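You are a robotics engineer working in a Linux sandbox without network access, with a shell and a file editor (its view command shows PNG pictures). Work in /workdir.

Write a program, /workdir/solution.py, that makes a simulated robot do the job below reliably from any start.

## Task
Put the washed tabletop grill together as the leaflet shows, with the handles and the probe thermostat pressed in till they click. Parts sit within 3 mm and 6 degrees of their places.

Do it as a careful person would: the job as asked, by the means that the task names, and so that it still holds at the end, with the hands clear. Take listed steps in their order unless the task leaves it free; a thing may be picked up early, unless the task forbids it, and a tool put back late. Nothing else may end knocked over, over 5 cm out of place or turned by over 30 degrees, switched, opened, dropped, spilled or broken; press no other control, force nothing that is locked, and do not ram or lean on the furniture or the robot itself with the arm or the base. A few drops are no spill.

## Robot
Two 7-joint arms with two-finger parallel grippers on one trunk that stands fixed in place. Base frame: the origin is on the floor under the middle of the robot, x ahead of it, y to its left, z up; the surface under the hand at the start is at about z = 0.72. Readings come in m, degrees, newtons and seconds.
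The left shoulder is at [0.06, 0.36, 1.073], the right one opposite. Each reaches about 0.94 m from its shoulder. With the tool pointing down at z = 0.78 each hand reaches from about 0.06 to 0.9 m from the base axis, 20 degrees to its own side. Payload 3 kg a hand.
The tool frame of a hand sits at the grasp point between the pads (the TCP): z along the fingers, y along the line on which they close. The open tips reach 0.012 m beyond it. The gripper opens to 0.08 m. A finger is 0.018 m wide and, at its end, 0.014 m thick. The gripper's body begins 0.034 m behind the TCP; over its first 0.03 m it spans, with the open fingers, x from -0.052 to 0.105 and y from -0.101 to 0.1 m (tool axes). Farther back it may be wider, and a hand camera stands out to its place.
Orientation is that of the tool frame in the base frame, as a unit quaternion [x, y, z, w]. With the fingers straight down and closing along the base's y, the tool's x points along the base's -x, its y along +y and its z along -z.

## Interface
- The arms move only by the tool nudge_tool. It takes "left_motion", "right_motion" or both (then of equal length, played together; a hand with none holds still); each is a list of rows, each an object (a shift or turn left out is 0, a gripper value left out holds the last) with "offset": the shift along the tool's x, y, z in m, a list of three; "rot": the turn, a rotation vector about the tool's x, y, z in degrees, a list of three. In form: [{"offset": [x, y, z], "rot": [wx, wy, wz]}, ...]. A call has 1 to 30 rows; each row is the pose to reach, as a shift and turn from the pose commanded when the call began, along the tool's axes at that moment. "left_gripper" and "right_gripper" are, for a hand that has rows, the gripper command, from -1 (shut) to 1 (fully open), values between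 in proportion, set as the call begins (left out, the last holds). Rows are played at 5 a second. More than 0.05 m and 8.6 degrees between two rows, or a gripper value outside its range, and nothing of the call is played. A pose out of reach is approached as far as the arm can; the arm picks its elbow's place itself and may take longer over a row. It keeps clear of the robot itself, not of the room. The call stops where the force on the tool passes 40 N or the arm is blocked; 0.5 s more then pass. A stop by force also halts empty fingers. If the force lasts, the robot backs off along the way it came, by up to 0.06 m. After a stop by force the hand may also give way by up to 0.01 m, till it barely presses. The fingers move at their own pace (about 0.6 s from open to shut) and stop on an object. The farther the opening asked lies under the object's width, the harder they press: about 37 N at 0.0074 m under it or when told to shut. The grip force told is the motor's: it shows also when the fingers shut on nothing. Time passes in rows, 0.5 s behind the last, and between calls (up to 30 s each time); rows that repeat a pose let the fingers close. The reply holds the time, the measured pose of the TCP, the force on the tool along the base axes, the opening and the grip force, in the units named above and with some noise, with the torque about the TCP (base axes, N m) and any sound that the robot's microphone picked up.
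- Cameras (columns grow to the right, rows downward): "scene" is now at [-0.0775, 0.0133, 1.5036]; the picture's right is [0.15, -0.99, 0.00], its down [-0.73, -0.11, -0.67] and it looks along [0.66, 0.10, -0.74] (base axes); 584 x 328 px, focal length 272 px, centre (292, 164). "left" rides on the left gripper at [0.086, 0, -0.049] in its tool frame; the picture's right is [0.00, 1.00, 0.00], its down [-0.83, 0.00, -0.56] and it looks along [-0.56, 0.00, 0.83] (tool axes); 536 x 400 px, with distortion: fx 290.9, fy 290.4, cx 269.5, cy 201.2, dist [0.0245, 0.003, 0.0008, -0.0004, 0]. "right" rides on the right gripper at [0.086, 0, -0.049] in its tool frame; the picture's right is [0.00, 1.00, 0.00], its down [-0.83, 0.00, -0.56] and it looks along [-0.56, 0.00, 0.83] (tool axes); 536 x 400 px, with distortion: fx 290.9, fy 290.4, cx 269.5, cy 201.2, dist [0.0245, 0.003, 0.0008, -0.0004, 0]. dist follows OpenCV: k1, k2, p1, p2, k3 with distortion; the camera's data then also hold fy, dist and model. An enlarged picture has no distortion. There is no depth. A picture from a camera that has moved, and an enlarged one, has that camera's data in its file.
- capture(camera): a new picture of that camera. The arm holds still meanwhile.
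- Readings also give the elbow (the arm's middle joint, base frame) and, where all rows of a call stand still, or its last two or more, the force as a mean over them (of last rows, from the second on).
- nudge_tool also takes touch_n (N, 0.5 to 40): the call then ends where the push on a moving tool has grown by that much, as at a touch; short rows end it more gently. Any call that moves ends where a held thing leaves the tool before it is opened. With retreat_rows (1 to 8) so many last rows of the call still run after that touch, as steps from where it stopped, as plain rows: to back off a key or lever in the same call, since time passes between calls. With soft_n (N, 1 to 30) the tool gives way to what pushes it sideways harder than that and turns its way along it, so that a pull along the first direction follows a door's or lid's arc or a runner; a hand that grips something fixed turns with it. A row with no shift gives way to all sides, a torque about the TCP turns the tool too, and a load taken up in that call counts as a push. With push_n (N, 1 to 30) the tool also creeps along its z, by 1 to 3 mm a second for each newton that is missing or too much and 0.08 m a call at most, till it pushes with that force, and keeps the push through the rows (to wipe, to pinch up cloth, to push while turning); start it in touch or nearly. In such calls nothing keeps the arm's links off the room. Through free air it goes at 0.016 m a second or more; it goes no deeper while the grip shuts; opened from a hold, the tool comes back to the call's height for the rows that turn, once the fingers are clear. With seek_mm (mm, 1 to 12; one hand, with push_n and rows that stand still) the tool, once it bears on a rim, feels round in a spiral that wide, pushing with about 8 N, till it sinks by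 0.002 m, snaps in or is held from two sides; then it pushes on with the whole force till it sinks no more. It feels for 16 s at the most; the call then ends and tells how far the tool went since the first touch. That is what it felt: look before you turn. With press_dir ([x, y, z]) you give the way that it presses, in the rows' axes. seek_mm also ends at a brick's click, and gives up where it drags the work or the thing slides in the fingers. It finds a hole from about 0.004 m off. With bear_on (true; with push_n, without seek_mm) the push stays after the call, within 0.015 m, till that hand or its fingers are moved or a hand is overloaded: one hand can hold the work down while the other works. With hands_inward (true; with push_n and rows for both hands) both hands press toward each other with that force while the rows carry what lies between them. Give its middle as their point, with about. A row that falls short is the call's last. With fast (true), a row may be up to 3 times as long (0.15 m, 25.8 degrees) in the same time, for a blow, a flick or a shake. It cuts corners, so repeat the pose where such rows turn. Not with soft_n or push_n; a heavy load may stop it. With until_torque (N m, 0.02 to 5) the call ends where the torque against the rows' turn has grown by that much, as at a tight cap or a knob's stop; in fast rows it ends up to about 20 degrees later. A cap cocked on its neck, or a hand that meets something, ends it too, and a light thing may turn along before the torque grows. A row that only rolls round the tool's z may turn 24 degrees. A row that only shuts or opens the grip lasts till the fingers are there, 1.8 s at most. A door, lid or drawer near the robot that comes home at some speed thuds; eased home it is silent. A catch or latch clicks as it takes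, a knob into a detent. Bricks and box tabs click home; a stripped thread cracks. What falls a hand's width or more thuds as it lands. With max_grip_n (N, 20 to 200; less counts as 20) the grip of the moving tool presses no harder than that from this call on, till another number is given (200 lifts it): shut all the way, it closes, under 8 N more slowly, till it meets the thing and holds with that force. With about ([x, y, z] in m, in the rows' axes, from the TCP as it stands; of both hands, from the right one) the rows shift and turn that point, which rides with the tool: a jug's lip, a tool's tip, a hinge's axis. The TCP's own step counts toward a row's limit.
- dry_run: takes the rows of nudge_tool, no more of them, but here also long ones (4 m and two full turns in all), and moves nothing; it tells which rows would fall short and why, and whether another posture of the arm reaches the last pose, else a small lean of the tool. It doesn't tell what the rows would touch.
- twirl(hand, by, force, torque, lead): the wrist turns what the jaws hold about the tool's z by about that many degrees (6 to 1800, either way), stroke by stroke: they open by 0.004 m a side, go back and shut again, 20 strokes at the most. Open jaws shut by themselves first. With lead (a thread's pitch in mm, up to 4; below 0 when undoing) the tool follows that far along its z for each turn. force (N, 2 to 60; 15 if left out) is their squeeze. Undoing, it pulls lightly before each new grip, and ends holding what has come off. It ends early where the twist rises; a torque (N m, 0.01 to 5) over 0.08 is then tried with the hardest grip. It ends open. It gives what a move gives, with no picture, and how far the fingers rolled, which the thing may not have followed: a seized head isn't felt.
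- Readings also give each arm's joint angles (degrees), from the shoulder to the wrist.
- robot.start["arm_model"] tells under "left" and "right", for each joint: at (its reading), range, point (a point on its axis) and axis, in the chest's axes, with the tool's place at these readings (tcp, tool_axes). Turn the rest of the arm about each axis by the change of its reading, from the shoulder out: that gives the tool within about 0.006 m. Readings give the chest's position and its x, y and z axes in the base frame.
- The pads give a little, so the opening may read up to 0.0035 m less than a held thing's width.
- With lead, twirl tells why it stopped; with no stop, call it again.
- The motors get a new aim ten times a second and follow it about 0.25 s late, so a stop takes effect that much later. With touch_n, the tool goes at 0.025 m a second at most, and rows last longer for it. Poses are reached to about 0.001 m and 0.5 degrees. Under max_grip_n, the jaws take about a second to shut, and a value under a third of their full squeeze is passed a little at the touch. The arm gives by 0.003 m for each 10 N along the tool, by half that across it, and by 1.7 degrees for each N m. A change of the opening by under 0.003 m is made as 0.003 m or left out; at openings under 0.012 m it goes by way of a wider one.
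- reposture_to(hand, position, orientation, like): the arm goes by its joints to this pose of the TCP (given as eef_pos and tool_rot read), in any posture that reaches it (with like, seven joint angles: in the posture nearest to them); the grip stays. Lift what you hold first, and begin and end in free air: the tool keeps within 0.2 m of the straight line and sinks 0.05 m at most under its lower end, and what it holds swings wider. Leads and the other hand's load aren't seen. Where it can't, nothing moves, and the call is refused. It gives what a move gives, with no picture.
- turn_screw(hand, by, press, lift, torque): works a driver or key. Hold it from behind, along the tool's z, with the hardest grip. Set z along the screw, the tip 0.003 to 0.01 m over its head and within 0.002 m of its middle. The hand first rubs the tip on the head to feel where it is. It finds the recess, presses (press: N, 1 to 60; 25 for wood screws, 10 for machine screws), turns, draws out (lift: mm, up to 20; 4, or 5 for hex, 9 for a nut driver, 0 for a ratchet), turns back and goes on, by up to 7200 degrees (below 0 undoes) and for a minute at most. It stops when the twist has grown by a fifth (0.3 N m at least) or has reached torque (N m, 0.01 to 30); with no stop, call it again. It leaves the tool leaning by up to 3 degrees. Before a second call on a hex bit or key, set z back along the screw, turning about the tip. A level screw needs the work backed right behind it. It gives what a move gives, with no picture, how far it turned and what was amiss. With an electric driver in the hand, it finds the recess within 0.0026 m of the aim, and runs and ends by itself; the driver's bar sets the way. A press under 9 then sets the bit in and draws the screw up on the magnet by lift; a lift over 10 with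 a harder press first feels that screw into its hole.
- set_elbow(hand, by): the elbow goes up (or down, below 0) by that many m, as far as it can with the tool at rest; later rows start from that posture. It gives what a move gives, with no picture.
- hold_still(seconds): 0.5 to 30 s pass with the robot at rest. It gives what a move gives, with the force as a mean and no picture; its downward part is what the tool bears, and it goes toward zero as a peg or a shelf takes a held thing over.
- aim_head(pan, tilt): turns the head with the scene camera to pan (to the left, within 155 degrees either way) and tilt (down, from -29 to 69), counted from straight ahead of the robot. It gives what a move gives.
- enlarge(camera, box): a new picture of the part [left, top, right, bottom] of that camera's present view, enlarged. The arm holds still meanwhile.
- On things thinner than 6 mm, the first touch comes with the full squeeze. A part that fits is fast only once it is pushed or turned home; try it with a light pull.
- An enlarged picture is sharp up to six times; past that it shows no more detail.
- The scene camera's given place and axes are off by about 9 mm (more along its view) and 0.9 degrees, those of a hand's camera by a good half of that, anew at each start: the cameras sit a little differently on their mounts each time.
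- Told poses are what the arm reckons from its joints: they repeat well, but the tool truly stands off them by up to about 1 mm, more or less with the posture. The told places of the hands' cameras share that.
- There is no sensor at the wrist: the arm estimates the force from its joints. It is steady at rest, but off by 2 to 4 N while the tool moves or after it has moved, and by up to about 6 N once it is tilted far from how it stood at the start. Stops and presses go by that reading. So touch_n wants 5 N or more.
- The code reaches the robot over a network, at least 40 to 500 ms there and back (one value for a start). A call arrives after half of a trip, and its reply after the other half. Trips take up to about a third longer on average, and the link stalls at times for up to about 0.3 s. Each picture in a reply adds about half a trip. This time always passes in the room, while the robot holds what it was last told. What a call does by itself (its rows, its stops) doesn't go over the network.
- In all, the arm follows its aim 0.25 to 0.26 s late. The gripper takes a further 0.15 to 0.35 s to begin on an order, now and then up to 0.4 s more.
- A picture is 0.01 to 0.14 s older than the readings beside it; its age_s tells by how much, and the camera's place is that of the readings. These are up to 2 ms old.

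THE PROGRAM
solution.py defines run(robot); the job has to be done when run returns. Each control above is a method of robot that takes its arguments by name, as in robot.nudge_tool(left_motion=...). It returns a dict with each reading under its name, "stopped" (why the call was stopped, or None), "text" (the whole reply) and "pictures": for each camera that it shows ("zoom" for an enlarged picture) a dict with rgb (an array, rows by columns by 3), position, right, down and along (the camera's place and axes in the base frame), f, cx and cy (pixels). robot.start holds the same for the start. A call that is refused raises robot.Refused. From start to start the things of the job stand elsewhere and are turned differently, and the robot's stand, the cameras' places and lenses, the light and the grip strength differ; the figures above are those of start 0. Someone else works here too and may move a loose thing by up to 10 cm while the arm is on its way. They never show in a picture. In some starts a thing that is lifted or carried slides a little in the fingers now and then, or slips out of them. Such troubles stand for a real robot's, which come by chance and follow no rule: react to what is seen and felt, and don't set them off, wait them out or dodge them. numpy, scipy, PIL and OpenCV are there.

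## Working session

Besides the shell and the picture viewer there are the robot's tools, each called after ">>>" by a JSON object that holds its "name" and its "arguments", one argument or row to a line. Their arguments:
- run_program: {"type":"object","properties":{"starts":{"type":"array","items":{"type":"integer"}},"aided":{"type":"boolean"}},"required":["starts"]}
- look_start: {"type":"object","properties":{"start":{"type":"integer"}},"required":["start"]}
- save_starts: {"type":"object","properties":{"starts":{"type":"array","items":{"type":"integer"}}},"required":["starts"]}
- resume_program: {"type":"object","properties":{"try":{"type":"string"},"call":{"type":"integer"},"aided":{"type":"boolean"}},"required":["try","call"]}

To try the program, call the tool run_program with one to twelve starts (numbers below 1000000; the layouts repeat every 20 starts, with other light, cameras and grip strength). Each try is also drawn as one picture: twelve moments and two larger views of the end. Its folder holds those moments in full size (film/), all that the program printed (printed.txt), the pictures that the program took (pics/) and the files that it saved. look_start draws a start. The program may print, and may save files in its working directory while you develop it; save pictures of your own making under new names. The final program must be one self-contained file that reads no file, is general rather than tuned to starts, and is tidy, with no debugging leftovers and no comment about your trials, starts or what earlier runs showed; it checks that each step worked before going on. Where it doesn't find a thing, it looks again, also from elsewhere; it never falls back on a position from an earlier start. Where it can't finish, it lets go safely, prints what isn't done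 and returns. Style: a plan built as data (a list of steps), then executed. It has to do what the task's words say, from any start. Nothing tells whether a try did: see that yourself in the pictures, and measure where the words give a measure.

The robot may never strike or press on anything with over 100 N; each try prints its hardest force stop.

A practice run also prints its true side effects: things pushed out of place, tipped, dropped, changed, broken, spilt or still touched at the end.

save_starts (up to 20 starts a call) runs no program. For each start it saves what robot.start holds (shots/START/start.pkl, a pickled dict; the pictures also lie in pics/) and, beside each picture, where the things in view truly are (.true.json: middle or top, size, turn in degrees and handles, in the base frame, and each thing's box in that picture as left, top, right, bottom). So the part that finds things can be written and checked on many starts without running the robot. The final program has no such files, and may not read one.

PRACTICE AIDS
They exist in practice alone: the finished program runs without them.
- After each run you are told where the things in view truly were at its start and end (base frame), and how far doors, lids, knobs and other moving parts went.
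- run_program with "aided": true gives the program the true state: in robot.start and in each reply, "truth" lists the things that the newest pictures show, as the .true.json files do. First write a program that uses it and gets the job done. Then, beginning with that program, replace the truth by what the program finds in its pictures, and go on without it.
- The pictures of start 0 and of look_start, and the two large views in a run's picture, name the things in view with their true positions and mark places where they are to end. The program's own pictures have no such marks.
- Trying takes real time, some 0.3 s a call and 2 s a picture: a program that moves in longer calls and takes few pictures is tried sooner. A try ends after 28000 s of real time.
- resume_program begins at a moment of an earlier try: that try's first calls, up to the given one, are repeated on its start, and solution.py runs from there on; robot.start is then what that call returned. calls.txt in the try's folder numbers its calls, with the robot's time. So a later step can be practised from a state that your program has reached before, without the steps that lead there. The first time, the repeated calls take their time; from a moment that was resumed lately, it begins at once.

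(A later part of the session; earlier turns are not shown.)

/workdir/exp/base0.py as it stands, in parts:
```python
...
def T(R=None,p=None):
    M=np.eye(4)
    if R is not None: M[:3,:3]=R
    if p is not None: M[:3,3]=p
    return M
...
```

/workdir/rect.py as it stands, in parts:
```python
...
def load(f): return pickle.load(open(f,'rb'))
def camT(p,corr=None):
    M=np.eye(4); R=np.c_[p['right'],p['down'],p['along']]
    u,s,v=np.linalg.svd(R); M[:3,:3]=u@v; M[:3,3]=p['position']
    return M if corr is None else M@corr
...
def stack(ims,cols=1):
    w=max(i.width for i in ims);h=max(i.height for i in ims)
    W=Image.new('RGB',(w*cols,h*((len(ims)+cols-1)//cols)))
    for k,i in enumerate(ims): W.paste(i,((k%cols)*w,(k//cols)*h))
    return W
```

View /workdir/tmp/m.png

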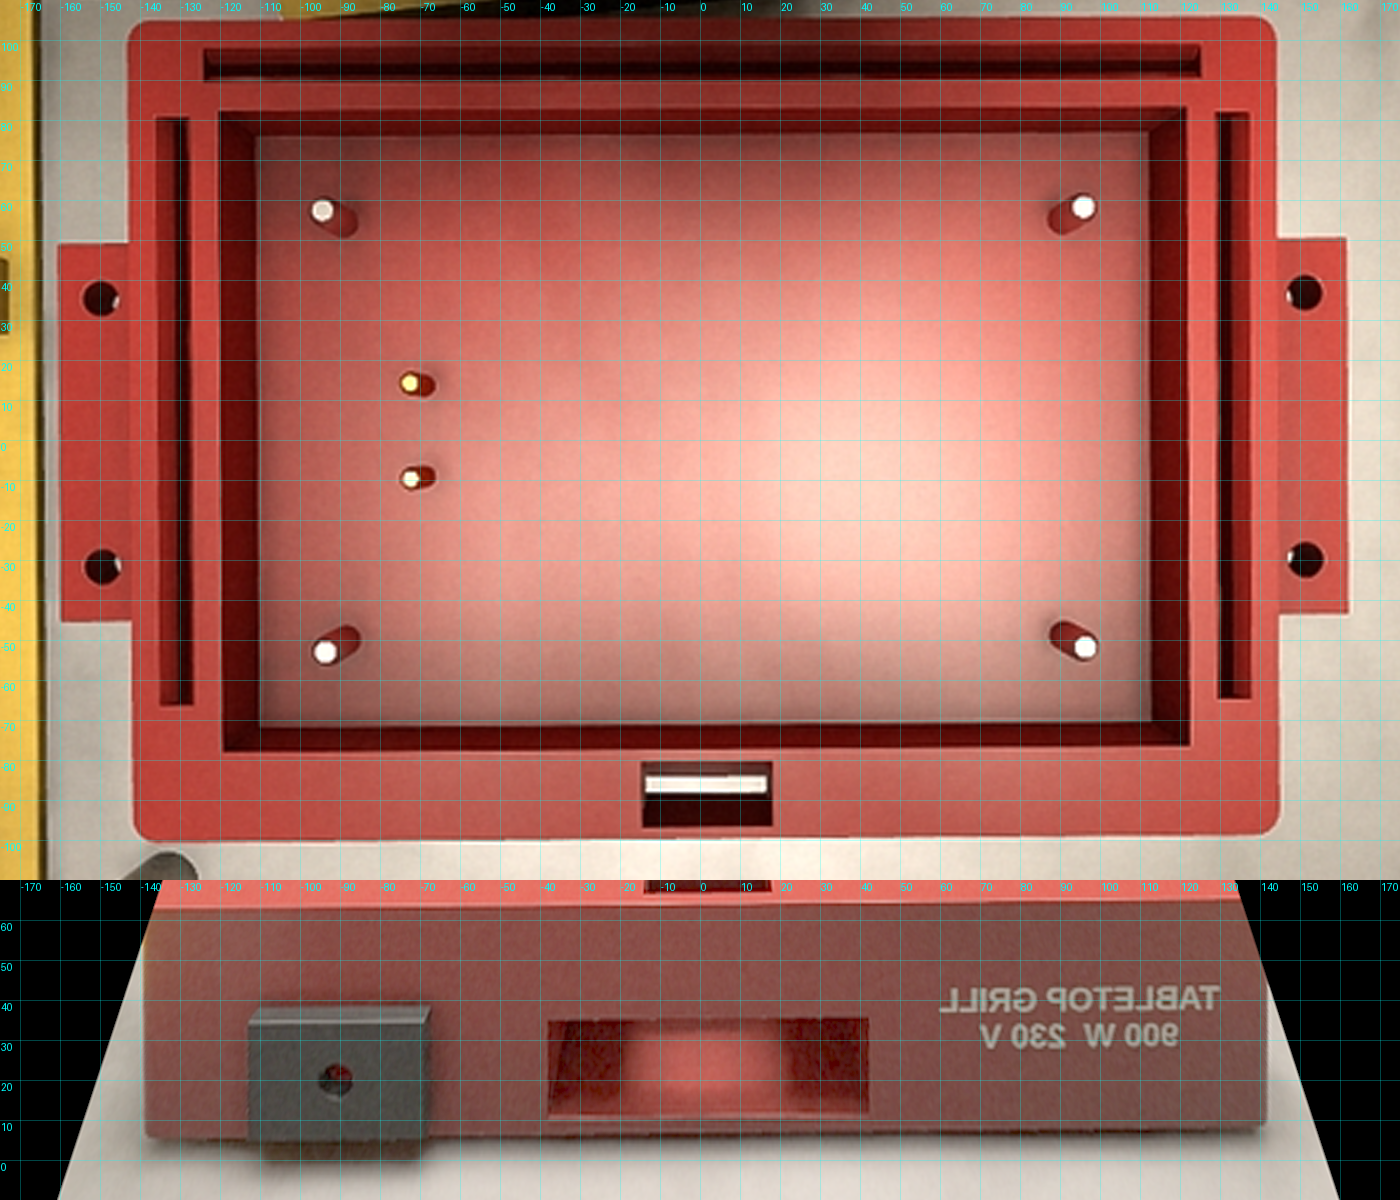

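```bash
cd /workdir; cat > src/a_head.py <<'E'
"""Assembles the tabletop grill shown on the leaflet.

Every part is known by its shape. The hand cameras find it on the table, measure it in the fingers and measure the
place where it belongs; the steps of the leaflet are the list PLAN at the end of this file.
Lengths are in metres and angles in degrees, except that shapes and their places are given in millimetres.
"""
import itertools
from dataclasses import dataclass, field

import cv2
import numpy as np
from scipy.ndimage import gaussian_filter1d
from scipy.spatial.transform import Rotation

MM = 0.001
X, Y, Z = np.eye(3)


class Trouble(Exception):
    """A step did not go as planned."""


# ---------------------------------------------------------------------------------------------------------- poses

def turn(x=0.0, y=0.0, z=0.0):
    """The pose of a pure turn, given as a rotation vector in degrees."""
    pose = np.eye(4)
    pose[:3, :3] = cv2.Rodrigues(np.radians([float(x), float(y), float(z)]))[0]
    return pose


def shift(x=0.0, y=0.0, z=0.0):
    pose = np.eye(4)
    pose[:3, 3] = x, y, z
    return pose


def mm(x=0.0, y=0.0, z=0.0):
    return shift(x * MM, y * MM, z * MM)


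def inv(pose):
    out = np.eye(4)
    out[:3, :3] = pose[:3, :3].T
    out[:3, 3] = -pose[:3, :3].T @ pose[:3, 3]
    return out


def apply(pose, points):
    return np.asarray(points) @ pose[:3, :3].T + pose[:3, 3]


def unit(v):
    return v / np.maximum(np.linalg.norm(v, axis=-1, keepdims=True), 1e-12)


def as_pose(step):
    """The pose for six numbers: a shift and a rotation vector in radians."""
    return shift(*step[:3]) @ turn(*np.degrees(step[3:6]))


def as_step(pose):
    return np.r_[pose[:3, 3], Rotation.from_matrix(pose[:3, :3]).as_rotvec()]


def apart(a, b):
    """The distance and the angle between two poses."""
    step = as_step(inv(a) @ b)
    return np.linalg.norm(step[:3]), np.degrees(np.linalg.norm(step[3:]))


def heading(pose):
    return np.degrees(np.arctan2(pose[1, 0], pose[0, 0]))


def lean(pose):
    return np.degrees(np.arccos(np.clip(abs(pose[2, 2]), 0, 1)))


def spread(x, y, z, roll, pitch, yaw):
    """How far a pose may be off, from millimetres and degrees."""
    return np.r_[np.array([x, y, z]) * MM, np.radians([roll, pitch, yaw])]


E
cat > src/b_shape.py <<'E'
# --------------------------------------------------------------------------------------------------------- shapes

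class Shape:
    """A rigid thing as points along its edges, and convex solids that hide what lies behind them.

    An edge with a radius stands for a round rod or a rounded corner, of which only the outline shows. An edge may
    have a side that is known to be the brighter one.
    """
    SIDES = 10

    def __init__(self, spacing=2.5):
        self.spacing = spacing
        self.edges = []
        self.planes = np.zeros((0, self.SIDES, 4))
        self.corners = []

    def add(self, points, tangents, radius=0.0, faces=((0, 0, 0), (0, 0, 0)), bright=(0, 0, 0), glare=0, mark=0):
        rows = np.zeros((len(points), 18))
        rows[:, 0:3], rows[:, 3:6], rows[:, 6] = points * MM, tangents, radius * MM
        rows[:, 7:13], rows[:, 13:16], rows[:, 16], rows[:, 17] = np.ravel(faces), bright, glare, mark
        self.edges = np.vstack([self.edges, rows]) if len(self.edges) else rows

    def line(self, a, b, **look):
        a, b = np.array(a, float), np.array(b, float)
        length = np.linalg.norm(b - a)
        count = max(int(length / self.spacing + 0.37), min(3, int(length + 0.37)), 1)
        self.add(a + np.outer((np.arange(count) + 0.5) / count, b - a), unit(b - a), **look)

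    def loop(self, corners, inside=0, **look):
        """A closed flat outline; inside is 1 where it encloses something brighter and -1 for something darker."""
        corners = np.array(corners, float)
        for a, b in zip(corners, np.roll(corners, -1, 0)):
            inward, along = corners.mean(0) - a, unit(b - a)
            self.line(a, b, bright=inside * unit(inward - along * (inward @ along)), **look)

    def rectangle(self, xs, ys, z, **look):
        self.loop([(xs[0], ys[0], z), (xs[1], ys[0], z), (xs[1], ys[1], z), (xs[0], ys[1], z)], **look)

    def circle(self, centre, size, axis=Z, inside=0, **look):
        u = unit(np.cross(axis, Y))
        v = np.cross(axis, u)
        count = max(12, int(np.pi * size / self.spacing + 0.37))
        angle = np.arange(count)[:, None] * 2 * np.pi / count
        outward = np.cos(angle) * u + np.sin(angle) * v
        self.add(np.array(centre) + outward * size / 2, np.cross(axis, outward), bright=-inside * outward, **look)

    def prism(self, outline, depth):
        """A solid: a flat convex outline swept along the vector depth."""
        outline, depth = np.array(outline, float) * MM, np.array(depth, float) * MM
        corners = np.vstack([outline, outline + depth])
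        normals = unit(np.vstack([np.cross(np.roll(outline, -1, 0) - outline, depth), -depth, depth]))
        anchors = np.vstack([outline, outline[0], outline[0] + depth])
        normals *= np.sign(np.sum(normals * (anchors - corners.mean(0)), 1, keepdims=True))
        planes = np.c_[normals, np.sum(normals * anchors, 1)]
        self.planes = np.concatenate([self.planes, planes[np.arange(self.SIDES) % len(planes)][None]])
        self.corners.append(corners)

    def block(self, xs, ys, zs):
        self.prism([(xs[0], ys[0], zs[0]), (xs[1], ys[0], zs[0]), (xs[1], ys[1], zs[0]), (xs[0], ys[1], zs[0])],
                   (0, 0, zs[1] - zs[0]))

    def rod(self, a, b, size, **look):
        a, b = np.array(a, float), np.array(b, float)
        along = unit(b - a)
        u = unit(np.cross(along, X if abs(along[0]) < 0.9 else Y))
        angle = np.arange(8)[:, None] * np.pi / 4
        self.prism(a + size / 2 * (np.cos(angle) * u + np.sin(angle) * np.cross(along, u)), b - a)
        self.line(a, b, radius=size / 2, **look)

    def box(self, xs, ys, zs, rounding=0.0, **look):
        """A solid box with its twelve edges."""
        self.block(*[(low + 0.3 * rounding, high - 0.3 * rounding) for low, high in (xs, ys, zs)])
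        inner = np.array([xs, ys, zs], float) + (rounding, -rounding)
        for axis, i, j in itertools.product(range(3), range(2), range(2)):
            u, v = (axis + 1) % 3, (axis + 2) % 3
            ends = np.zeros((2, 3))
            ends[:, axis], ends[:, u], ends[:, v] = inner[axis], inner[u, i], inner[v, j]
            faces = np.eye(3)[u] * (2 * i - 1), np.eye(3)[v] * (2 * j - 1)
            self.line(*ends, radius=rounding, faces=faces, **look)

    def outline(self, eye):
        """The edges as they face an eye in the shape's frame: points, tangents, brighter sides and marks."""
        e = self.edges
        sharp = e[e[:, 6] == 0]
        parts = [np.c_[sharp[:, 0:6], sharp[:, 13:16], sharp[:, 17]]]
        e = e[e[:, 6] > 0]
        ray = eye - e[:, 0:3]
        ray -= e[:, 3:6] * np.sum(ray * e[:, 3:6], 1, keepdims=True)
        sine = np.minimum(e[:, 6:7] / np.maximum(np.linalg.norm(ray, axis=1, keepdims=True), 1e-9), 1)
        for side in (1, -1):
            outward = side * np.cross(e[:, 3:6], unit(ray)) * np.sqrt(1 - sine ** 2) + unit(ray) * sine
            shows = (np.sum(outward * e[:, 7:10], 1) >= 0) & (np.sum(outward * e[:, 10:13], 1) >= 0)
            rows = np.c_[e[:, 0:3] + outward * e[:, 6:7], e[:, 3:6], -outward * e[:, 16:17], e[:, 17]]
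            parts.append(rows[shows])
        rows = np.vstack(parts)
        return rows[:, 0:3], rows[:, 3:6], rows[:, 6:9], rows[:, 9]

    def hides(self, eye, points, margin):
        """Which of the points, given in the shape's frame, are hidden from the eye by the solids grown by margin."""
        if not len(self.planes) or not len(points):
            return np.zeros(len(points), bool)
        normals = self.planes[..., :3]
        room = (self.planes[..., 3] + margin - normals @ eye)[..., None]
        rate = normals @ (points - eye).T
        rate[np.abs(rate) < 1e-12] = 1e-12
        at = room / rate
        enters = np.where(rate < 0, at, 0).max(1)
        leaves = np.where(rate > 0, at, 1).min(1)
        return (enters < leaves).any(0)

    def depth(self, points):
        """How deep each point, given in the shape's frame, lies in the solids; below zero outside of them."""
        return (self.planes[..., 3:] - self.planes[..., :3] @ points.T).min(1).max(0)


E
cat > src/d_vision.py <<'E'
# --------------------------------------------------------------------------------------------------------- vision

class View:
    """A picture without distortion. Its camera's told pose is mended by the shared array mount."""

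    def __init__(self, picture, mount=None, blockers=()):
        self.rgb = np.ascontiguousarray(picture["rgb"])
        self.smooth = cv2.GaussianBlur(self.rgb.astype(np.float32), (0, 0), 0.7)
        self.focal = picture["f"]
        self.centre = np.array([picture["cx"], picture["cy"]]) - 0.5
        self.size = np.array(self.rgb.shape[1::-1])
        u, _, v = np.linalg.svd(np.c_[picture["right"], picture["down"], picture["along"]])
        self.told = shift(*picture["position"])
        self.told[:3, :3] = u @ v
        self.mount = np.eye(4) if mount is None else mount
        self.blockers = list(blockers)
        grain = cv2.Sobel(self.smooth, cv2.CV_32F, 1, 0, scale=1 / 8)
        self.grain = max(float(np.percentile(np.linalg.norm(grain[::3, ::3], axis=2), 30)), 0.3)

    @property
    def pose(self):
        return self.told @ self.mount

    def project(self, points):
        local = apply(inv(self.pose), points)
        return self.focal * local[..., :2] / np.maximum(local[..., 2:], 1e-3) + self.centre

    def shows(self, points, border=4, others=()):
        """Which points lie in the picture and are hidden by nothing that is known."""
        pixels = self.project(points)
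        seen = np.all((pixels > border) & (pixels < self.size - 1 - border), -1)
        for shape, pose in self.blockers + list(others):
            back = inv(pose)
            seen[seen] = ~shape.hides(apply(back, self.pose[:3, 3]), apply(back, points[seen]), 0.4 * MM)
        return seen

    def sample(self, pixels, image=None):
        pixels = pixels.astype(np.float32)
        image = self.smooth if image is None else image
        return cv2.remap(image, pixels[..., 0], pixels[..., 1], cv2.INTER_LINEAR, borderMode=cv2.BORDER_REPLICATE)

    def colours(self, points):
        return self.sample(self.project(np.reshape(points, (1, -1, 3))))[0]

    def ground(self, pixels, height):
        """Where the rays through the pixels meet a level plane."""
        pixels = np.atleast_2d(pixels)
        rays = np.c_[(pixels - self.centre) / self.focal, np.ones(len(pixels))] @ self.pose[:3, :3].T
        return self.pose[:3, 3] + rays * ((height - self.pose[2, 3]) / np.minimum(rays[:, 2:], -0.05))


class Edges:
    """The edges of a shape that a view should show, and the picture's contrast across each of them."""
    STEP = 0.5

    def __init__(self, view, shape, pose, reach, others=()):
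        to_camera = inv(view.pose) @ pose
        eye = inv(to_camera)[:3, 3]
        points, tangents, bright, marks = shape.outline(eye)
        seen = np.linalg.norm(np.cross(unit(points - eye), tangents), axis=1) > 0.25
        seen[seen] = view.shows(apply(pose, points[seen]), others=others)
        seen[seen] = ~shape.hides(eye, points[seen], -0.12 * MM)
        self.index, self.count = np.flatnonzero(seen), int(seen.sum())
        points, tangents, bright, self.marks = points[seen], tangents[seen], bright[seen], marks[seen]
        self.pixels = view.project(apply(pose, points))
        along = unit(view.project(apply(pose, points + tangents * 1e-4)) - self.pixels)
        self.normals = along[:, ::-1] * (-1, 1)
        local = apply(to_camera, points)
        pull = np.c_[self.normals, -np.sum(self.normals * local[:, :2], 1) / local[:, 2]] * view.focal / local[:, 2:]
        self.by_camera = -np.c_[pull, np.cross(local, pull)]
        pull = pull @ to_camera[:3, :3]
        self.by_pose = np.c_[pull, np.cross(points, pull)]
        self.polarity = np.sign(np.round(np.sum(pull * bright, 1), 6))
        self.floor = 1.2 * view.grain + 0.8
        self.offsets = np.arange(-int(reach / self.STEP) - 1, int(reach / self.STEP) + 2) * self.STEP
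        self.contrast = np.zeros((self.count, len(self.offsets)))
        if self.count:
            across = np.r_[self.offsets - self.STEP, self.offsets[-2:] + self.STEP]
            line = self.pixels[:, None] + across[:, None] * self.normals[:, None]
            colour = sum(view.sample(line + k * along[:, None]) for k in (-1.5, 0, 1.5)) / 3
            change = (colour[:, 2:] - colour[:, :-2]) / (2 * self.STEP)
            self.contrast = np.linalg.norm(change, axis=2)
            self.contrast[change.sum(2) * self.polarity[:, None] < 0] = 0

    def response(self):
        return self.contrast ** 2 / (self.contrast ** 2 + (2.5 * self.floor) ** 2)

    def nearest(self, width):
        """For each edge point the offset of the best edge near it, in pixels, and how clear that edge is."""
        c = self.contrast
        peaks = (c[:, 1:-1] >= c[:, :-2]) & (c[:, 1:-1] > c[:, 2:]) & (c[:, 1:-1] > self.floor)
        merit = peaks * np.sqrt(c[:, 1:-1]) * np.exp(-0.5 * (self.offsets[1:-1] / width) ** 2)
        rows, best = np.arange(self.count), merit.argmax(1) + 1
        left, top, right = (c[rows, best + k] for k in (-1, 0, 1))
        part = np.clip(0.5 * (left - right) / np.minimum(left - 2 * top + right, -1e-6), -0.5, 0.5)
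        return self.offsets[best] + part * self.STEP, peaks.any(1) * self.response()[rows, best]

    def weigh(self, width):
        """Offsets, and weights for them that fade where an edge lies farther off than width."""
        offsets, clear = self.nearest(width)
        return offsets, clear / (1 + (2 * offsets / width) ** 2) ** 2


@dataclass
class Fit:
    pose: np.ndarray
    score: float
    count: int
    marked: float
    doubt: np.ndarray


def coarse_fit(shape, pose, views, doubt, others):
    """The pose within the doubt at which the edges meet the most contrast."""
    rng = np.random.default_rng(0)
    probes = [Edges(view, shape, pose, 0, others) for view in views]
    reaches = [min(2.5 * np.percentile(np.linalg.norm(e.by_pose * doubt, axis=1), 90) + 3, 70) if e.count else 0
               for e in probes]
    if max(reaches) < 5:
        return pose
    found = [Edges(view, shape, pose, max(reaches), others) for view in views]
    response = np.vstack([e.response() for e in found])
    slopes = np.vstack([e.by_pose for e in found]) * doubt / Edges.STEP
    keep = np.linspace(0, len(response) - 1, min(len(response), 400)).astype(int)
    response, slopes = response[keep], slopes[keep]
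    response -= gaussian_filter1d(response, 12, axis=1, mode="nearest") * 0.7
    middle, rows = response.shape[1] // 2, np.arange(len(response))
    steps = np.vstack([np.zeros(6), rng.normal(size=(3000, 6)) * 1.1])
    for blur, scatter in zip(np.geomspace(max(max(reaches) / 8, 1.2), 1.2, 5), np.geomspace(0.4, 0.04, 5)):
        blurred = gaussian_filter1d(response, blur, axis=1, mode="nearest")
        at = np.clip(np.rint(steps @ slopes.T).astype(int) + middle, 0, 2 * middle)
        merit = blurred[rows, at].mean(1) * (1 - 0.004 * np.sum(steps ** 2, 1))
        best = steps[np.argsort(-merit)[:25]]
        steps = np.vstack([best, np.repeat(best, 40, 0) + rng.normal(size=(1000, 6)) * scatter])
    return pose @ as_pose(best[0] * doubt)


def fit(shape, pose, views, doubt, others=()):
    """Fits a shape's edges to the views, beginning at a pose that may be off by the doubt along its own axes."""
    start = pose
    pose = coarse_fit(shape, pose, views, doubt, others)
    for width in (3.0, 2.0, 1.5, 1.2, 1.0, 1.0):
        matrix = np.diag(1 / doubt ** 2)
        vector = -as_step(inv(start) @ pose) / doubt ** 2
        hits, marks = [], []
        for view in views:
            edges = Edges(view, shape, pose, 2 * width + 0.5, others)
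            offsets, weights = edges.weigh(width)
            matrix += edges.by_pose.T @ (edges.by_pose * weights[:, None])
            vector += edges.by_pose.T @ (weights * offsets)
            hits.append(edges.nearest(width)[1] * np.exp(-(offsets / 1.3) ** 4))
            marks.append(edges.marks > 0)
        pose = pose @ as_pose(np.linalg.solve(matrix, vector))
    hits, marks = np.concatenate(hits), np.concatenate(marks)
    return Fit(pose, hits.sum() / max(len(hits), 10), len(hits), hits[marks].sum() / max(marks.sum(), 5),
               np.sqrt(np.diag(np.linalg.inv(matrix))))


E
cat > dev.py <<'E'
import glob,pickle,sys
import numpy as np, cv2
from PIL import Image, ImageDraw
for _f in sorted(glob.glob('/workdir/src/[a-y]_*.py')): exec(compile(open(_f).read(),_f,'exec'))
from rect import load,rect,stack
np.set_printoptions(precision=2,suppress=True,linewidth=160)
def draw(view,items,scale=2,gain=1,crop=None,label=None,dots=True):
    im=view.rgb if gain==1 else (255*(view.rgb/255.)**(1/gain)).astype('u1')
    im=cv2.resize(im,None,fx=scale,fy=scale,interpolation=cv2.INTER_CUBIC)
    for shape,pose in items:
        e=Edges(view,shape,pose,3,[(s,p) for s,p in items if s is not shape])
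        if not e.count: continue
        o,c=e.nearest(1.2)
        for p,oo,cc in zip(e.pixels,o,c):
            q=(p+.5)*scale-.5
            cv2.circle(im,(int(q[0]*16),int(q[1]*16)),14,(0,255,0) if cc>.3 and abs(oo)<1 else (255,0,255),-1,cv2.LINE_AA,4)
    im=Image.fromarray(im)
    if crop: im=im.crop([c*scale for c in crop])
    if label: ImageDraw.Draw(im).text((3,3),label,fill=(0,255,255))
    return im
def bundle(build,par,free,pose,views,pose_doubt,mounts=(),widths=(6,4,3,2,2,1.5,1.5,1,1,1),vs=(.0004,.0008),others=(),focal=False,verbose=True):
    """geometry + pose + mounts + per-view nuisance"""
    par=dict(par); start=pose.copy(); told0=[v.told.copy() for v in views]; p0=dict(par)
    nm=len(mounts); nf=len(free); n=6+nf+7*nm+6*len(views)
    for w in widths:
        sh=build(**par); pert=[build(**{**par,k:par[k]+1e-3}) for k in free]
        A=np.zeros((n,n)); b=np.zeros(n); stats=[]
        def prior(i,val,sig):
            idx=np.arange(i,i+len(val)); A[idx,idx]+=1/np.array(sig)**2; b[idx]-=np.array(val)/np.array(sig)**2
        prior(0,as_step(inv(start)@pose),pose_doubt)
        if nf: prior(6,[par[k]-p0[k] for k in free],[4.]*nf)
        for m in range(nm): prior(6+nf+7*m,np.r_[as_step(mounts[m]),0],[.006]*3+[.015]*3+[.01 if focal else 1e-7])
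        for i,v in enumerate(views):
            o=6+nf+7*nm+6*i; prior(o,as_step(inv(told0[i])@v.told),[vs[0]]*3+[vs[1]]*3)
            e=Edges(v,sh,pose,2*w+.5,others)
            if not e.count: continue
            off,wt=e.weigh(w); J=np.zeros((e.count,n)); J[:,:6]=e.by_pose; J[:,o:o+6]=e.by_camera
            eye=apply(inv(pose),v.pose[:3,3]); P=sh.outline(eye)[0]
            for k,s2 in enumerate(pert):
                P2=s2.outline(eye)[0]
                if len(P2)==len(P): J[:,6+k]=np.sum((P2-P)[e.index]*e.by_pose[:,:3],1)/1e-3
            for m in range(nm):
                if v.mount is mounts[m]:
                    J[:,6+nf+7*m:12+nf+7*m]=e.by_camera; J[:,12+nf+7*m]=np.sum((e.pixels-v.centre)*e.normals,1)
            A+=J.T@(J*wt[:,None])/.25; b+=J.T@(wt*off)/.25
            stats.append((e.count,np.mean(wt>.3),np.sqrt(np.sum(wt*off**2)/max(wt.sum(),1e-9))))
        d=np.linalg.solve(A,b); pose=pose@as_pose(d[:6])
        for k,name in enumerate(free): par[name]+=d[6+k]
        for m in range(nm):
            mounts[m][:]=mounts[m]@as_pose(d[6+nf+7*m:12+nf+7*m])
            for v in views:
                if v.mount is mounts[m]: v.focal*=1+d[12+nf+7*m]
        for i,v in enumerate(views): v.told=v.told@as_pose(d[6+nf+7*nm+6*i:][:6])
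    sd=np.sqrt(np.diag(np.linalg.inv(A)))
    if verbose:
        print('pose',pose[:3,3]*1000,np.degrees(as_step(pose)[3:]))
        print(', '.join('%s=%.2f%s'%(k,par[k],'' if sd[6+i]<.15 else '(%.1f)'%sd[6+i]) for i,k in enumerate(free)))
        for m in mounts: print('mount',as_step(m)[:3]*1000,np.degrees(as_step(m)[3:]))
        print('views',' '.join('%d/%.2f/%.2f'%s for s in stats))
        if verbose>1:
            for v,t in zip(views,told0): print('  nuis',(v.told[:3,3]-t[:3,3])*1000,np.degrees(as_step(v.told@inv(t))[3:]))
    return par,pose
E
cat > exp/m_h.py <<'E'
from dev import *
def housing(**p):
    globals().update(p); s=Shape(3)
    for sg in(1,-1):
        s.line((-xo+7,sg*yo,top),(xb-7,sg*yo,top))
        s.rectangle((sx0,sx1),(sg*sy0,sg*sy1),top,inside=-1)
        s.line((-lx,sg*yl,lz),(lx,sg*yl,lz))
        s.block((-lx,lx),sorted((sg*yo,sg*yl)),(lz0,lz))
        s.line((-lx,sg*yl,lz0),(lx,sg*yl,lz0))
        s.block((-xo,xb),sorted((sg*wy,sg*(yo-.0))),(z0,top))
        for sx in(1,-1):
            s.line((sx*lx,sg*yo,lz),(sx*lx,sg*yl,lz))
            s.circle((sx*hx,sg*hy,lz),hd,inside=-1)
            s.rod((sx*px,sg*py,fl),(sx*px,sg*py,pz-3),pd)
            s.circle((sx*px,sg*py,pz),pdt)
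        s.rod((sg*cx,cy,fl),(sg*cx,cy,cz-3),cd); s.circle((sg*cx,cy,cz),cdt)
    s.line((-xo,-yo+7,top),(-xo,yo-7,top)); s.line((xb,-yo+7,top),(xb,yo-7,top))
    s.rectangle((-wx0,wx1),(-wy,wy),top); s.rectangle((-wx0,wx1),(-wy,wy),fl)
    s.rectangle((bx0,bx1),(-by,by),top,inside=-1)
    s.rectangle((gx0,gx1),(-gy,gy),top,inside=-1)
    s.block((-xo,-wx0),(-yo+5,yo-5),(z0,top)); s.block((wx1,xb),(-yo+5,yo-5),(z0,top))
    s.loop([(-xo,-uy,uz0),(-xo,uy,uz0),(-xo,uy,uz1),(-xo,-uy,uz1)])
    s.box((tx,-xo),(ty0,ty1),(tz0,tz1)); s.circle((tx,ty,tz),td,axis=X)
    s.line((-xo,-60,z0),(-xo,yo-7,z0))
    return s
par=dict(xo=100,xb=100,yo=140,top=62,sx0=-67,sx1=77,sy0=125,sy1=133,lx=47,yl=164,lz=52,lz0=40,wy=118.5,z0=6,hx=34,hy=153,hd=9,px=55,py=95,fl=40,pz=58,pd=8,pdt=6,cx=12,cy=-73,cz=58,cd=6,cdt=4,wx0=78.5,wx1=78.5,bx0=85.5,bx1=93.5,by=122,gx0=-97,gx1=-81,gy=16,uy=40,uz0=10,uz1=34,tx=-104,ty0=-114,ty1=-70,tz0=2,tz1=36,ty=-92,tz=21,td=8)
M=np.eye(4)
names=sorted(glob.glob('runs/005_start0/hous_*.pkl'))
views=[View(load(f),M) for f in names]
pose=shift(.615,.265,.72)
par,pose=bundle(housing,par,[],pose,views,spread(1,1,.5,.1,.1,.3),[M],widths=(10,8,6,5,4,3,3))
free=[k for k in par if k not in('top','xb')]
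f0=views[0].focal
par,pose=bundle(housing,par,free,pose,views,spread(1,1,1,.2,.2,.3),[M],widths=(5,4,3,3,2,2,1.5,1.5,1,1,1),focal=True,verbose=2)
print(views[0].focal/f0)
sh=housing(**par)
stack([draw(views[i],[(sh,pose)],scale=1.5,gain=1.4,label=names[i]) for i in (5,8,0,9)],2).save('tmp/m.png')
np.save('tmp/M005L.npy',M)
E
time PYTHONPATH=. python3 exp/m_h.py
```

```text
Traceback (most recent call last):
  File "/workdir/exp/m_h.py", line 1, in <module>
    from dev import *
  File "/workdir/dev.py", line 2, in <module>
    import numpy as np, cv2
ModuleNotFoundError: No module named 'cv2'

real	0m0.219s
user	0m0.194s
sys	0m0.036s
```

View /workdir/tmp/m.png

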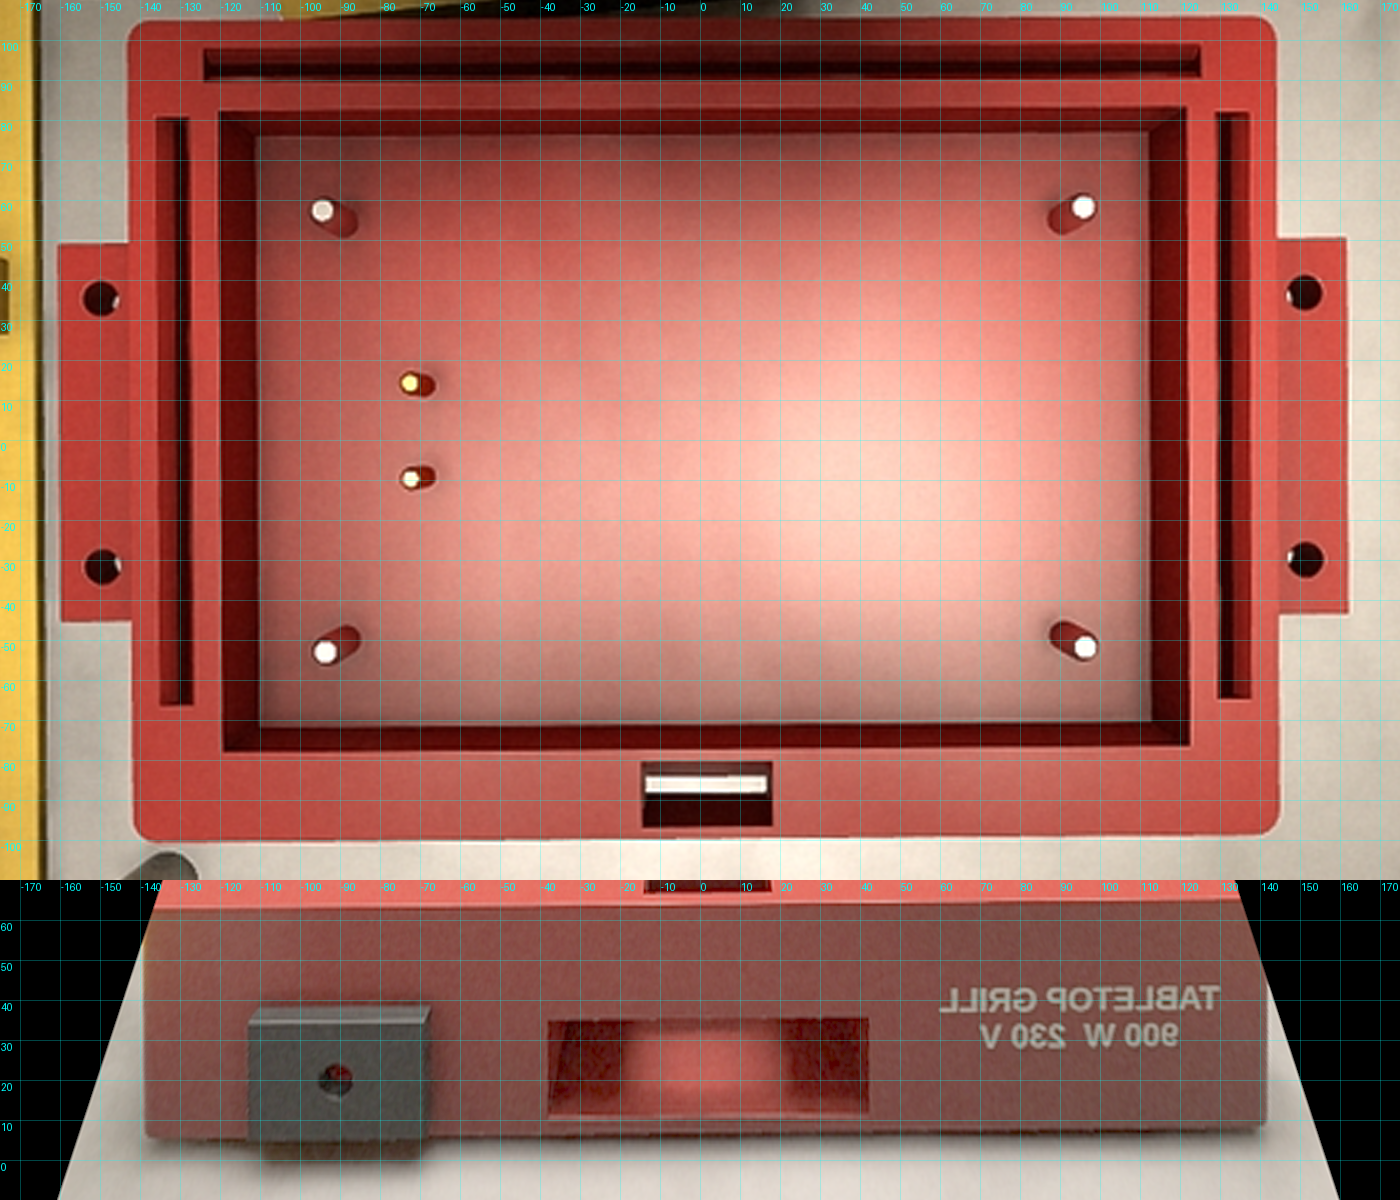

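```bash
cd /workdir; echo $PYTHONPATH; cat > py <<'E'
#!/bin/bash
cd /workdir; PYTHONPATH=/workdir:$PYTHONPATH exec python3 "$@"
E
chmod +x py; time ./py exp/m_h.py
```

```text
pose [614.59 265.15 720.51] [-0.03 -0.05 -0.31]

mount [-1.84 -2.4   6.  ] [ 0.08  0.12 -0.04]
views 1236/0.87/0.60 1496/0.88/0.61 1411/0.82/0.65 1297/0.85/0.56 1291/0.88/0.57 1476/0.94/0.60 1598/0.89/0.57 1644/0.82/0.61 1590/0.54/0.83 1281/0.91/0.59
pose [614.69 265.17 720.36] [ 0.01 -0.07  0.07]
xo=100.08, yo=139.93, sx0=-66.58, sx1=76.54, sy0=124.97, sy1=133.22, lx=47.94, yl=163.90, lz=49.86, lz0=40.00(4.0), wy=118.01, z0=4.05, hx=34.02, hy=153.01, hd=8.51, px=55.04, py=95.00, fl=38.32, pz=55.11, pd=7.94, pdt=4.84, cx=12.00, cy=-74.00, cz=53.02, cd=5.90, cdt=3.23, wx0=78.08, wx1=78.02, bx0=84.85, bx1=93.26, by=121.48, gx0=-97.08, gx1=-81.16, gy=15.97, uy=39.04, uz0=9.39, uz1=34.13, tx=-104.00, ty0=-113.57(0.3), ty1=-69.07, tz0=1.55(0.2), tz1=37.82, ty=-92.58(0.5), tz=16.10(0.3), td=12.30(0.5)
mount [-2.57 -1.76  7.7 ] [ 0.25  0.25 -0.38]
views 1219/0.91/0.14 1484/0.98/0.14 1399/0.95/0.14 1275/0.92/0.14 1276/0.97/0.15 1468/0.97/0.15 1576/0.90/0.18 1633/0.85/0.17 1567/0.90/0.16 1257/0.93/0.14
  nuis [-0.06 -0.02  0.1 ] [-0.02 -0.05 -0.03]
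  nuis [-0.21  0.14 -0.06] [-0.03 -0.    0.04]
  nuis [-0.04 -0.16  0.16] [ 0.02 -0.04  0.  ]
  nuis [-0.06  0.01  0.24] [0.01 0.02 0.03]
  nuis [ 0.01  0.   -0.15] [-0.03  0.    0.03]
  nuis [-0.05  0.12 -0.22] [-0.03 -0.06  0.03]
  nuis [-0.02  0.1   0.15] [-0.03 -0.01  0.01]
  nuis [-0.25 -0.11 -0.01] [ 0.03 -0.04 -0.  ]
  nuis [ 0.37  0.4  -0.11] [-0.03  0.12 -0.12]
  nuis [ 0.3  -0.49 -0.07] [0.08 0.07 0.01]
0.9963499249605896
real	0m7.494s
user	0m11.108s
sys	0m0.281s
```

```bash
cd /workdir
cat > src/e_arm.py <<'E'
# ----------------------------------------------------------------------------------------------------------- arms

DOWN = turn(y=180)
OPEN = 80.0


class Arm:
    """One arm with its hand and camera. Moves are given as poses of the tool in the base frame."""
    ROW_SHIFT, ROW_TURN = 0.045, 8.0

    def __init__(self, robot, name):
        self.robot, self.name = robot, name
        self.side = 1 if name == "left" else -1
        self.reply = robot.start
        model = robot.start["arm_model"][name]
        chest = shift(*robot.start["chest position"])
        chest[:3, :3] = np.array(robot.start["chest axes"]).T
        tool = shift(*model["tcp"])
        tool[:3, :3] = Rotation.from_matrix(np.array(model["tool_axes"]).T).as_matrix()
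        self.rest_tool = chest @ tool
        self.rest_angles = np.array(model["at"])
        self.points = apply(chest, model["point"])
        self.axes = unit(np.array(model["axis"])) @ chest[:3, :3].T
        self.limits = np.array(model["range"])
        self.camera = inv(self.rest_tool) @ View(robot.start["pictures"][name]).told
        picture = robot.start["pictures"][name]
        self.frame = np.array(picture["rgb"].shape[1::-1])
        self.lens = picture["f"], np.array([picture["cx"], picture["cy"]])
        self.mount = np.eye(4)
        self.focal_scale = 1.0
        self.gap = OPEN
        self.load = None

    # kinematics

    def forward(self, angles):
        """The tool's pose, and the points and axes of the joints."""
        moved, points, axes = np.eye(4), np.zeros((7, 3)), np.zeros((7, 3))
        for i, change in enumerate(np.radians(angles - self.rest_angles)):
            points[i], axes[i] = moved[:3, :3] @ self.points[i] + moved[:3, 3], moved[:3, :3] @ self.axes[i]
            joint = np.eye(4)
            joint[:3, :3] = cv2.Rodrigues(self.axes[i] * change)[0]
            joint[:3, 3] = self.points[i] - joint[:3, :3] @ self.points[i]
            moved = moved @ joint
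        return moved @ self.rest_tool, points, axes

    def solve(self, pose):
        """The joint angles that reach a pose with the elbow straight up, or None."""
        towards = pose[:3, 3] - 0.2 * pose[:3, 2] - self.points[0]
        if np.linalg.norm(towards) > 0.83:
            return None
        swing = np.degrees(np.arctan2(towards[1], towards[0])) * self.axes[0, 2]
        angles = np.array([swing, 20.0, 0.0, 110.0, 0.0, 50.0, 0.0])
        reached, _, axes = self.forward(angles)
        rest = Rotation.from_matrix(pose[:3, :3] @ reached[:3, :3].T).as_quat()
        angles[6] = np.degrees(2 * np.arctan2(rest[:3] @ axes[6], rest[3]))
        free = [0, 1, 3, 4, 5, 6]
        for _ in range(30):
            reached, points, axes = self.forward(angles)
            error = np.r_[pose[:3, 3] - reached[:3, 3], cv2.Rodrigues(pose[:3, :3] @ reached[:3, :3].T)[0].ravel()]
            if np.linalg.norm(error) < 2e-4:
                middle = self.limits[6].mean()
                angles[6] = (angles[6] - middle + 180) % 360 - 180 + middle
                return angles
            slopes = np.c_[np.cross(axes, reached[:3, 3] - points), axes].T[:, free]
            step = np.degrees(slopes.T @ np.linalg.solve(slopes @ slopes.T + 1e-5 * np.eye(6), error))
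            angles[free] += step * min(1, 30 / np.abs(step).max())
            angles[3] = max(angles[3], 29.0)
        return None

    def strain(self, pose):
        """How awkward a pose is: near zero where it is easy, infinite where it is not to be used."""
        angles = self.solve(pose)
        if angles is None:
            return np.inf
        room = np.minimum(angles - self.limits[:, 0], self.limits[:, 1] - angles)
        margins = np.array([room.min() - 6, (angles[3] - 38) * 0.8, angles[5] - 12, 75 - abs(angles[4])])
        return np.inf if margins.min() < 0 else float(np.sum((np.maximum(25 - margins, 0) / 12) ** 2))

    # readings

    @property
    def pose(self):
        pose = shift(*self.reply[self.name + "_eef_pos"])
        pose[:3, :3] = Rotation.from_quat(self.reply[self.name + "_tool_rot"]).as_matrix()
        return pose

    @property
    def angles(self):
        return np.array(self.reply[self.name + "_joint angles"])

    @property
    def force(self):
        return np.array(self.reply[self.name + "_wrist_force"])

    @property
    def opening(self):
        return self.reply[self.name + "_finger_gap"] / MM

    # moves

    def rows(self, poses):
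        back = inv(self.pose)
        steps = [as_step(back @ pose) for pose in poses]
        return [{"offset": step[:3].tolist(), "rot": np.degrees(step[3:]).tolist()} for step in steps]

    def play(self, poses, gap=None, **options):
        """Plays one call of rows; returns why it was stopped, if it was."""
        options[self.name + "_motion"] = self.rows(poses)
        if gap is not None:
            options[self.name + "_gripper"] = float(np.clip(2 * gap / OPEN - 1, -1, 1))
            self.gap = gap
        self.reply = self.robot.nudge_tool(**options)
        return self.reply["stopped"]

    def pace(self, path, speed=1.0):
        """Rows along a list of poses, which begin and end gently."""
        path = [self.pose] + list(path)
        steps = [as_step(inv(a) @ b) for a, b in zip(path, path[1:])]
        sizes = [max(np.linalg.norm(s[:3]) / self.ROW_SHIFT, np.degrees(np.linalg.norm(s[3:])) / self.ROW_TURN, 1e-6)
                 for s in steps]
        marks = np.r_[0, np.cumsum(sizes)] / speed
        count = int(np.ceil(marks[-1] + 1))
        strides = np.ones(count)
        strides[[0, -1]] = 0.5
        poses = []
        for at in np.cumsum(strides) / strides.sum() * marks[-1]:
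            i = min(np.searchsorted(marks, at, "right") - 1, len(steps) - 1)
            poses.append(path[i] @ as_pose(steps[i] * (at - marks[i]) / (marks[i + 1] - marks[i])))
        return poses

    def go(self, *path, speed=1.0, gap=None, rest=1, **options):
        """Moves along straight pieces through the poses; returns why it was stopped, if it was."""
        poses = self.pace(path, speed) + [path[-1]] * rest
        while poses:
            count = len(poses) if len(poses) <= 30 and self.short_turn(poses) else 20
            part, poses = poses[:count], poses[count:]
            stopped = self.play(part, gap, **options)
            if stopped:
                return stopped
            distance, angle = apart(self.pose, part[-1])
            if poses and (distance > 0.004 or angle > 0.5):
                if distance > 0.02 or angle > 5:
                    return "fell short"
                poses.insert(0, part[-1])
        return None

    def short_turn(self, poses):
        return max(apart(self.pose, pose)[1] for pose in poses) < 170

    def settle(self, pose, within=0.25 * MM):
        """Takes out what is left between the tool and a pose."""
        for _ in range(3):
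            distance, angle = apart(self.pose, pose)
            if distance < within and angle < 0.2:
                break
            self.go(pose, speed=0.3)

    def route(self, pose, height):
        """A path to a pose by way of a height, on which the wrist turns the way that its joints allow."""
        start, goal = self.solve(self.pose), self.solve(pose)
        if goal is None:
            raise Trouble("a pose is out of the %s arm's reach" % self.name)
        start = self.angles if start is None else start
        a, b = self.pose[:3, 3], pose[:3, 3]
        a, b = np.r_[a[:2], max(a[2], height)], np.r_[b[:2], max(b[2], height)]
        first, last = (inv(self.forward(angles)[0]) @ end for angles, end in ((start, self.pose), (goal, pose)))
        path = []
        for share in np.linspace(0, 1, 9):
            between = self.forward(start + (goal - start) * share)[0]
            between = between @ as_pose(as_step(first) * (1 - share) + as_step(last) * share)
            between[:3, 3] = a + (b - a) * share
            path.append(between)
        return path + [pose]

    def raise_elbow(self):
        """Brings the elbow back up if it has swung to a side."""
        angles = self.solve(self.pose)
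        if angles is None:
            return
        if np.linalg.norm(self.forward(angles)[1][3] - self.forward(self.angles)[1][3]) > 0.06:
            self.reply = self.robot.set_elbow(hand=self.name, by=0.2)

    # pictures

    def eye(self, pose):
        return pose @ self.camera @ self.mount

    def viewpoint(self, target, bearing, slant, distance, roll=0.0):
        """The tool pose from which the camera looks at a target, along a bearing and a slant from straight down."""
        eye = shift(*target) @ turn(z=bearing) @ turn(y=-slant) @ turn(z=90) @ turn(x=180) @ turn(z=roll)
        return eye @ shift(z=-distance) @ inv(self.camera @ self.mount)

    def picture(self, points=None, most=4.0):
        """An enlarged picture that takes in the points, or the camera's whole view."""
        low, high = np.zeros(2), self.frame.astype(float)
        if points is not None:
            local = apply(inv(self.eye(self.pose)), points)
            pixels = np.clip(self.lens[0] * local[:, :2] / np.maximum(local[:, 2:], 0.02) + self.lens[1], low, high)
            size = self.frame * np.clip(np.max((np.ptp(pixels, axis=0) + 16) / self.frame), 1 / most, 1)
            low = np.clip((pixels.min(0) + pixels.max(0) - size) / 2, 0, self.frame - size)
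            high = low + size
        box = [int(round(v)) for v in (*low, *high)]
        view = View(self.robot.enlarge(camera=self.name, box=box)["pictures"]["zoom"], self.mount)
        view.focal *= self.focal_scale
        view.tool = view.told @ inv(self.camera)
        return view


E
cat > exp/util.py <<'E'
import pickle
from PIL import Image
def save(view,name,**kw):
    p=dict(rgb=view.rgb,f=view.focal,cx=view.centre[0]+.5,cy=view.centre[1]+.5,position=view.told[:3,3],right=view.told[:3,0],down=view.told[:3,1],along=view.told[:3,2],tool=getattr(view,'tool',None),**kw)
    pickle.dump(p,open(name+'.pkl','wb')); Image.fromarray(view.rgb).save(name+'.png')
np.set_printoptions(precision=2,suppress=True,linewidth=160)
def travel(a,g,h=.92,**kw):
    st=a.go(*a.route(g,h),**kw)
    e=(a.pose[:3,3]-g[:3,3])*1000
    print(a.name,'t',a.reply['time'],'err',e,'%.2f'%apart(a.pose,g)[1],'q',a.angles,'F',a.force,st or '')
    q=a.angles; a.raise_elbow()
    if (q!=a.angles).any(): print('   elbow ->',a.angles,'err',(a.pose[:3,3]-g[:3,3])*1000,a.reply['time'])
def ball(c,r): return np.array(c)+r*np.array([[1,0,0],[-1,0,0],[0,1,0],[0,-1,0],[0,0,.3],[0,0,-.3]])
def view(a,name,tgt,az,el,d,r,roll=0,h=.88):
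    g=a.viewpoint(tgt,az,el,d,roll); s=a.strain(g)
    if s>4: print('skip',name,az,el,s); return
    travel(a,g,h); save(a.picture(ball(tgt,r) if r else None,most=5),f'{name}_{a.name[0]}_{az}_{el}')
E
cat > exp/e3.py <<'E'
def run(robot):
    L,R=Arm(robot,'left'),Arm(robot,'right')
    print(L.camera,R.camera)
    travel(L,shift(.42,.48,1.02)@DOWN)
    H=np.array([.515,.065,.77])
    for az,el,roll in((0,15,0),(60,34,0),(120,34,0),(180,25,0),(-50,30,0),(10,48,0)): view(R,'hous',H,az,el,.3,.17,roll)
    view(R,'socket',[.411,-.027,.74],0,50,.15,.04); view(R,'socket',[.411,-.027,.74],50,55,.15,.04)
    view(R,'slot',[.515,-.064,.77],0,30,.15,.04);view(R,'slot',[.515,-.064,.77],90,15,.15,.04)
    for name,P,r in(('chute',[.513,-.323,.74],.03),('handle',[.555,-.292,.75],.055),('elem',[.68,-.376,.735],.1),('warm',[.47,-.439,.733],.15),('cup',[.406,-.282,.74],.07),('thermo',[.407,-.17,.74],.06)):
        for az,el in((0,8),(0,45),(90,50),(180,45),(-70,50)):
            view(R,name,P,az,el,.2 if r<.12 else .24,r)
    travel(R,shift(.42,-.45,1.02)@DOWN)
    view(L,'leaf',[.76,.06,.80],0,45,.33,0,h=.95); view(L,'leaf',[.76,.06,.78],-60,34,.33,0,h=.95);view(L,'leaf',[.76,.06,.78],-90,34,.36,0,h=.95)
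    view(L,'rack',[.67,.067,.77],0,15,.22,.14);view(L,'rack',[.67,.067,.77],0,45,.22,.14);view(L,'rack',[.67,.067,.77],-60,30,.22,.14);view(L,'rack',[.67,.067,.77],50,30,.22,.14)
    for az,el in((0,15),(60,34),(-120,34),(-180,25),(-50,30)): view(L,'hous',H,az,el,.3,.17)
    for az,el in((0,8),(0,40),(90,45),(-180,45),(-70,40)): view(L,'refl',[.649,.468,.735],az,el,.22,.125)
    for az,el in((0,8),(90,45),(-180,45),(-70,40)): view(L,'plate',[.435,.406,.74],az,el,.24,.135)
    travel(L,shift(.42,.48,1.02)@DOWN)
E
cat > mk <<'E'
#!/bin/bash
cd /workdir; cat src/[a-y]_*.py exp/util.py "$@" > solution.py
E
chmod +x mk; ./mk exp/e3.py; cat > exp/t.py <<'E'
from dev import *
import time
class Fake:
    start=pickle.load(open('shots/5/start.pkl','rb'))
for n in('left','right'):
    a=Arm(Fake,n); print(a.camera)
    t=time.time()
    for az in range(-180,181,45):
        g=a.viewpoint([.515,.065,.77],az,34,.3); print(az,a.solve(g),a.strain(g))
    print(time.time()-t)
E
./py exp/t.py
```

```text
[[-0.   -0.83 -0.56  0.09]
 [ 1.   -0.   -0.   -0.  ]
 [ 0.   -0.56  0.83 -0.05]
 [ 0.    0.    0.    1.  ]]
-180 [  28.86   17.18    0.    111.42   -0.11   51.16 -151.03] 0.0
-135 [  24.89    9.94    0.    121.85   -0.3    48.09 -109.87] 0.0
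-90 [ 25.13   0.47   0.   134.4   -0.34  45.21 -64.59] 0.0
-45 [ 30.77  -5.8    0.   141.92  -0.13  44.12 -14.1 ] 0.0
0 [ 38.19  -3.82   0.   139.6    0.19  44.43  38.09] 0.0
45 [ 41.51   4.63   0.   129.02   0.35  46.39  86.3 ] 0.0
90 [ 39.58  13.7    0.   116.51   0.29  49.65 129.44] inf
135 [  34.55   18.69    0.    109.17    0.1    51.9  -190.48] 1.0810096708784727
180 [  28.86   17.18    0.    111.42   -0.11   51.16 -151.03] 0.0
0.016493558883666992
[[-0.   -0.83 -0.56  0.09]
 [ 1.   -0.   -0.    0.  ]
 [ 0.   -0.56  0.83 -0.05]
 [ 0.    0.    0.    1.  ]]
-180 [  38.46   29.35    0.     92.49   -0.22   57.99 -141.47] 0.0
-135 [  43.33   32.9     0.     86.73   -0.04   60.12 -181.7 ] 0.09481819987800923
-90 [  48.09   28.56    0.     93.76    0.16   57.46 -222.04] inf
-45 [ 50.51  19.22   0.   108.31   0.31  52.41  95.28] 0.3680578623273252
0 [ 48.63  10.04   0.   121.64   0.29  48.45  48.4 ] 0.0
45 [ 42.7    6.35   0.   126.66   0.04  47.23  -2.37] 0.0
90 [ 37.05  10.84   0.   120.5   -0.23  48.84 -52.84] 0.0
135 [ 35.68  20.3    0.   106.65  -0.31  53.04 -99.18] 0.0
180 [  38.46   29.35    0.     92.49   -0.22   57.99 -141.47] 0.0
0.016442537307739258
```

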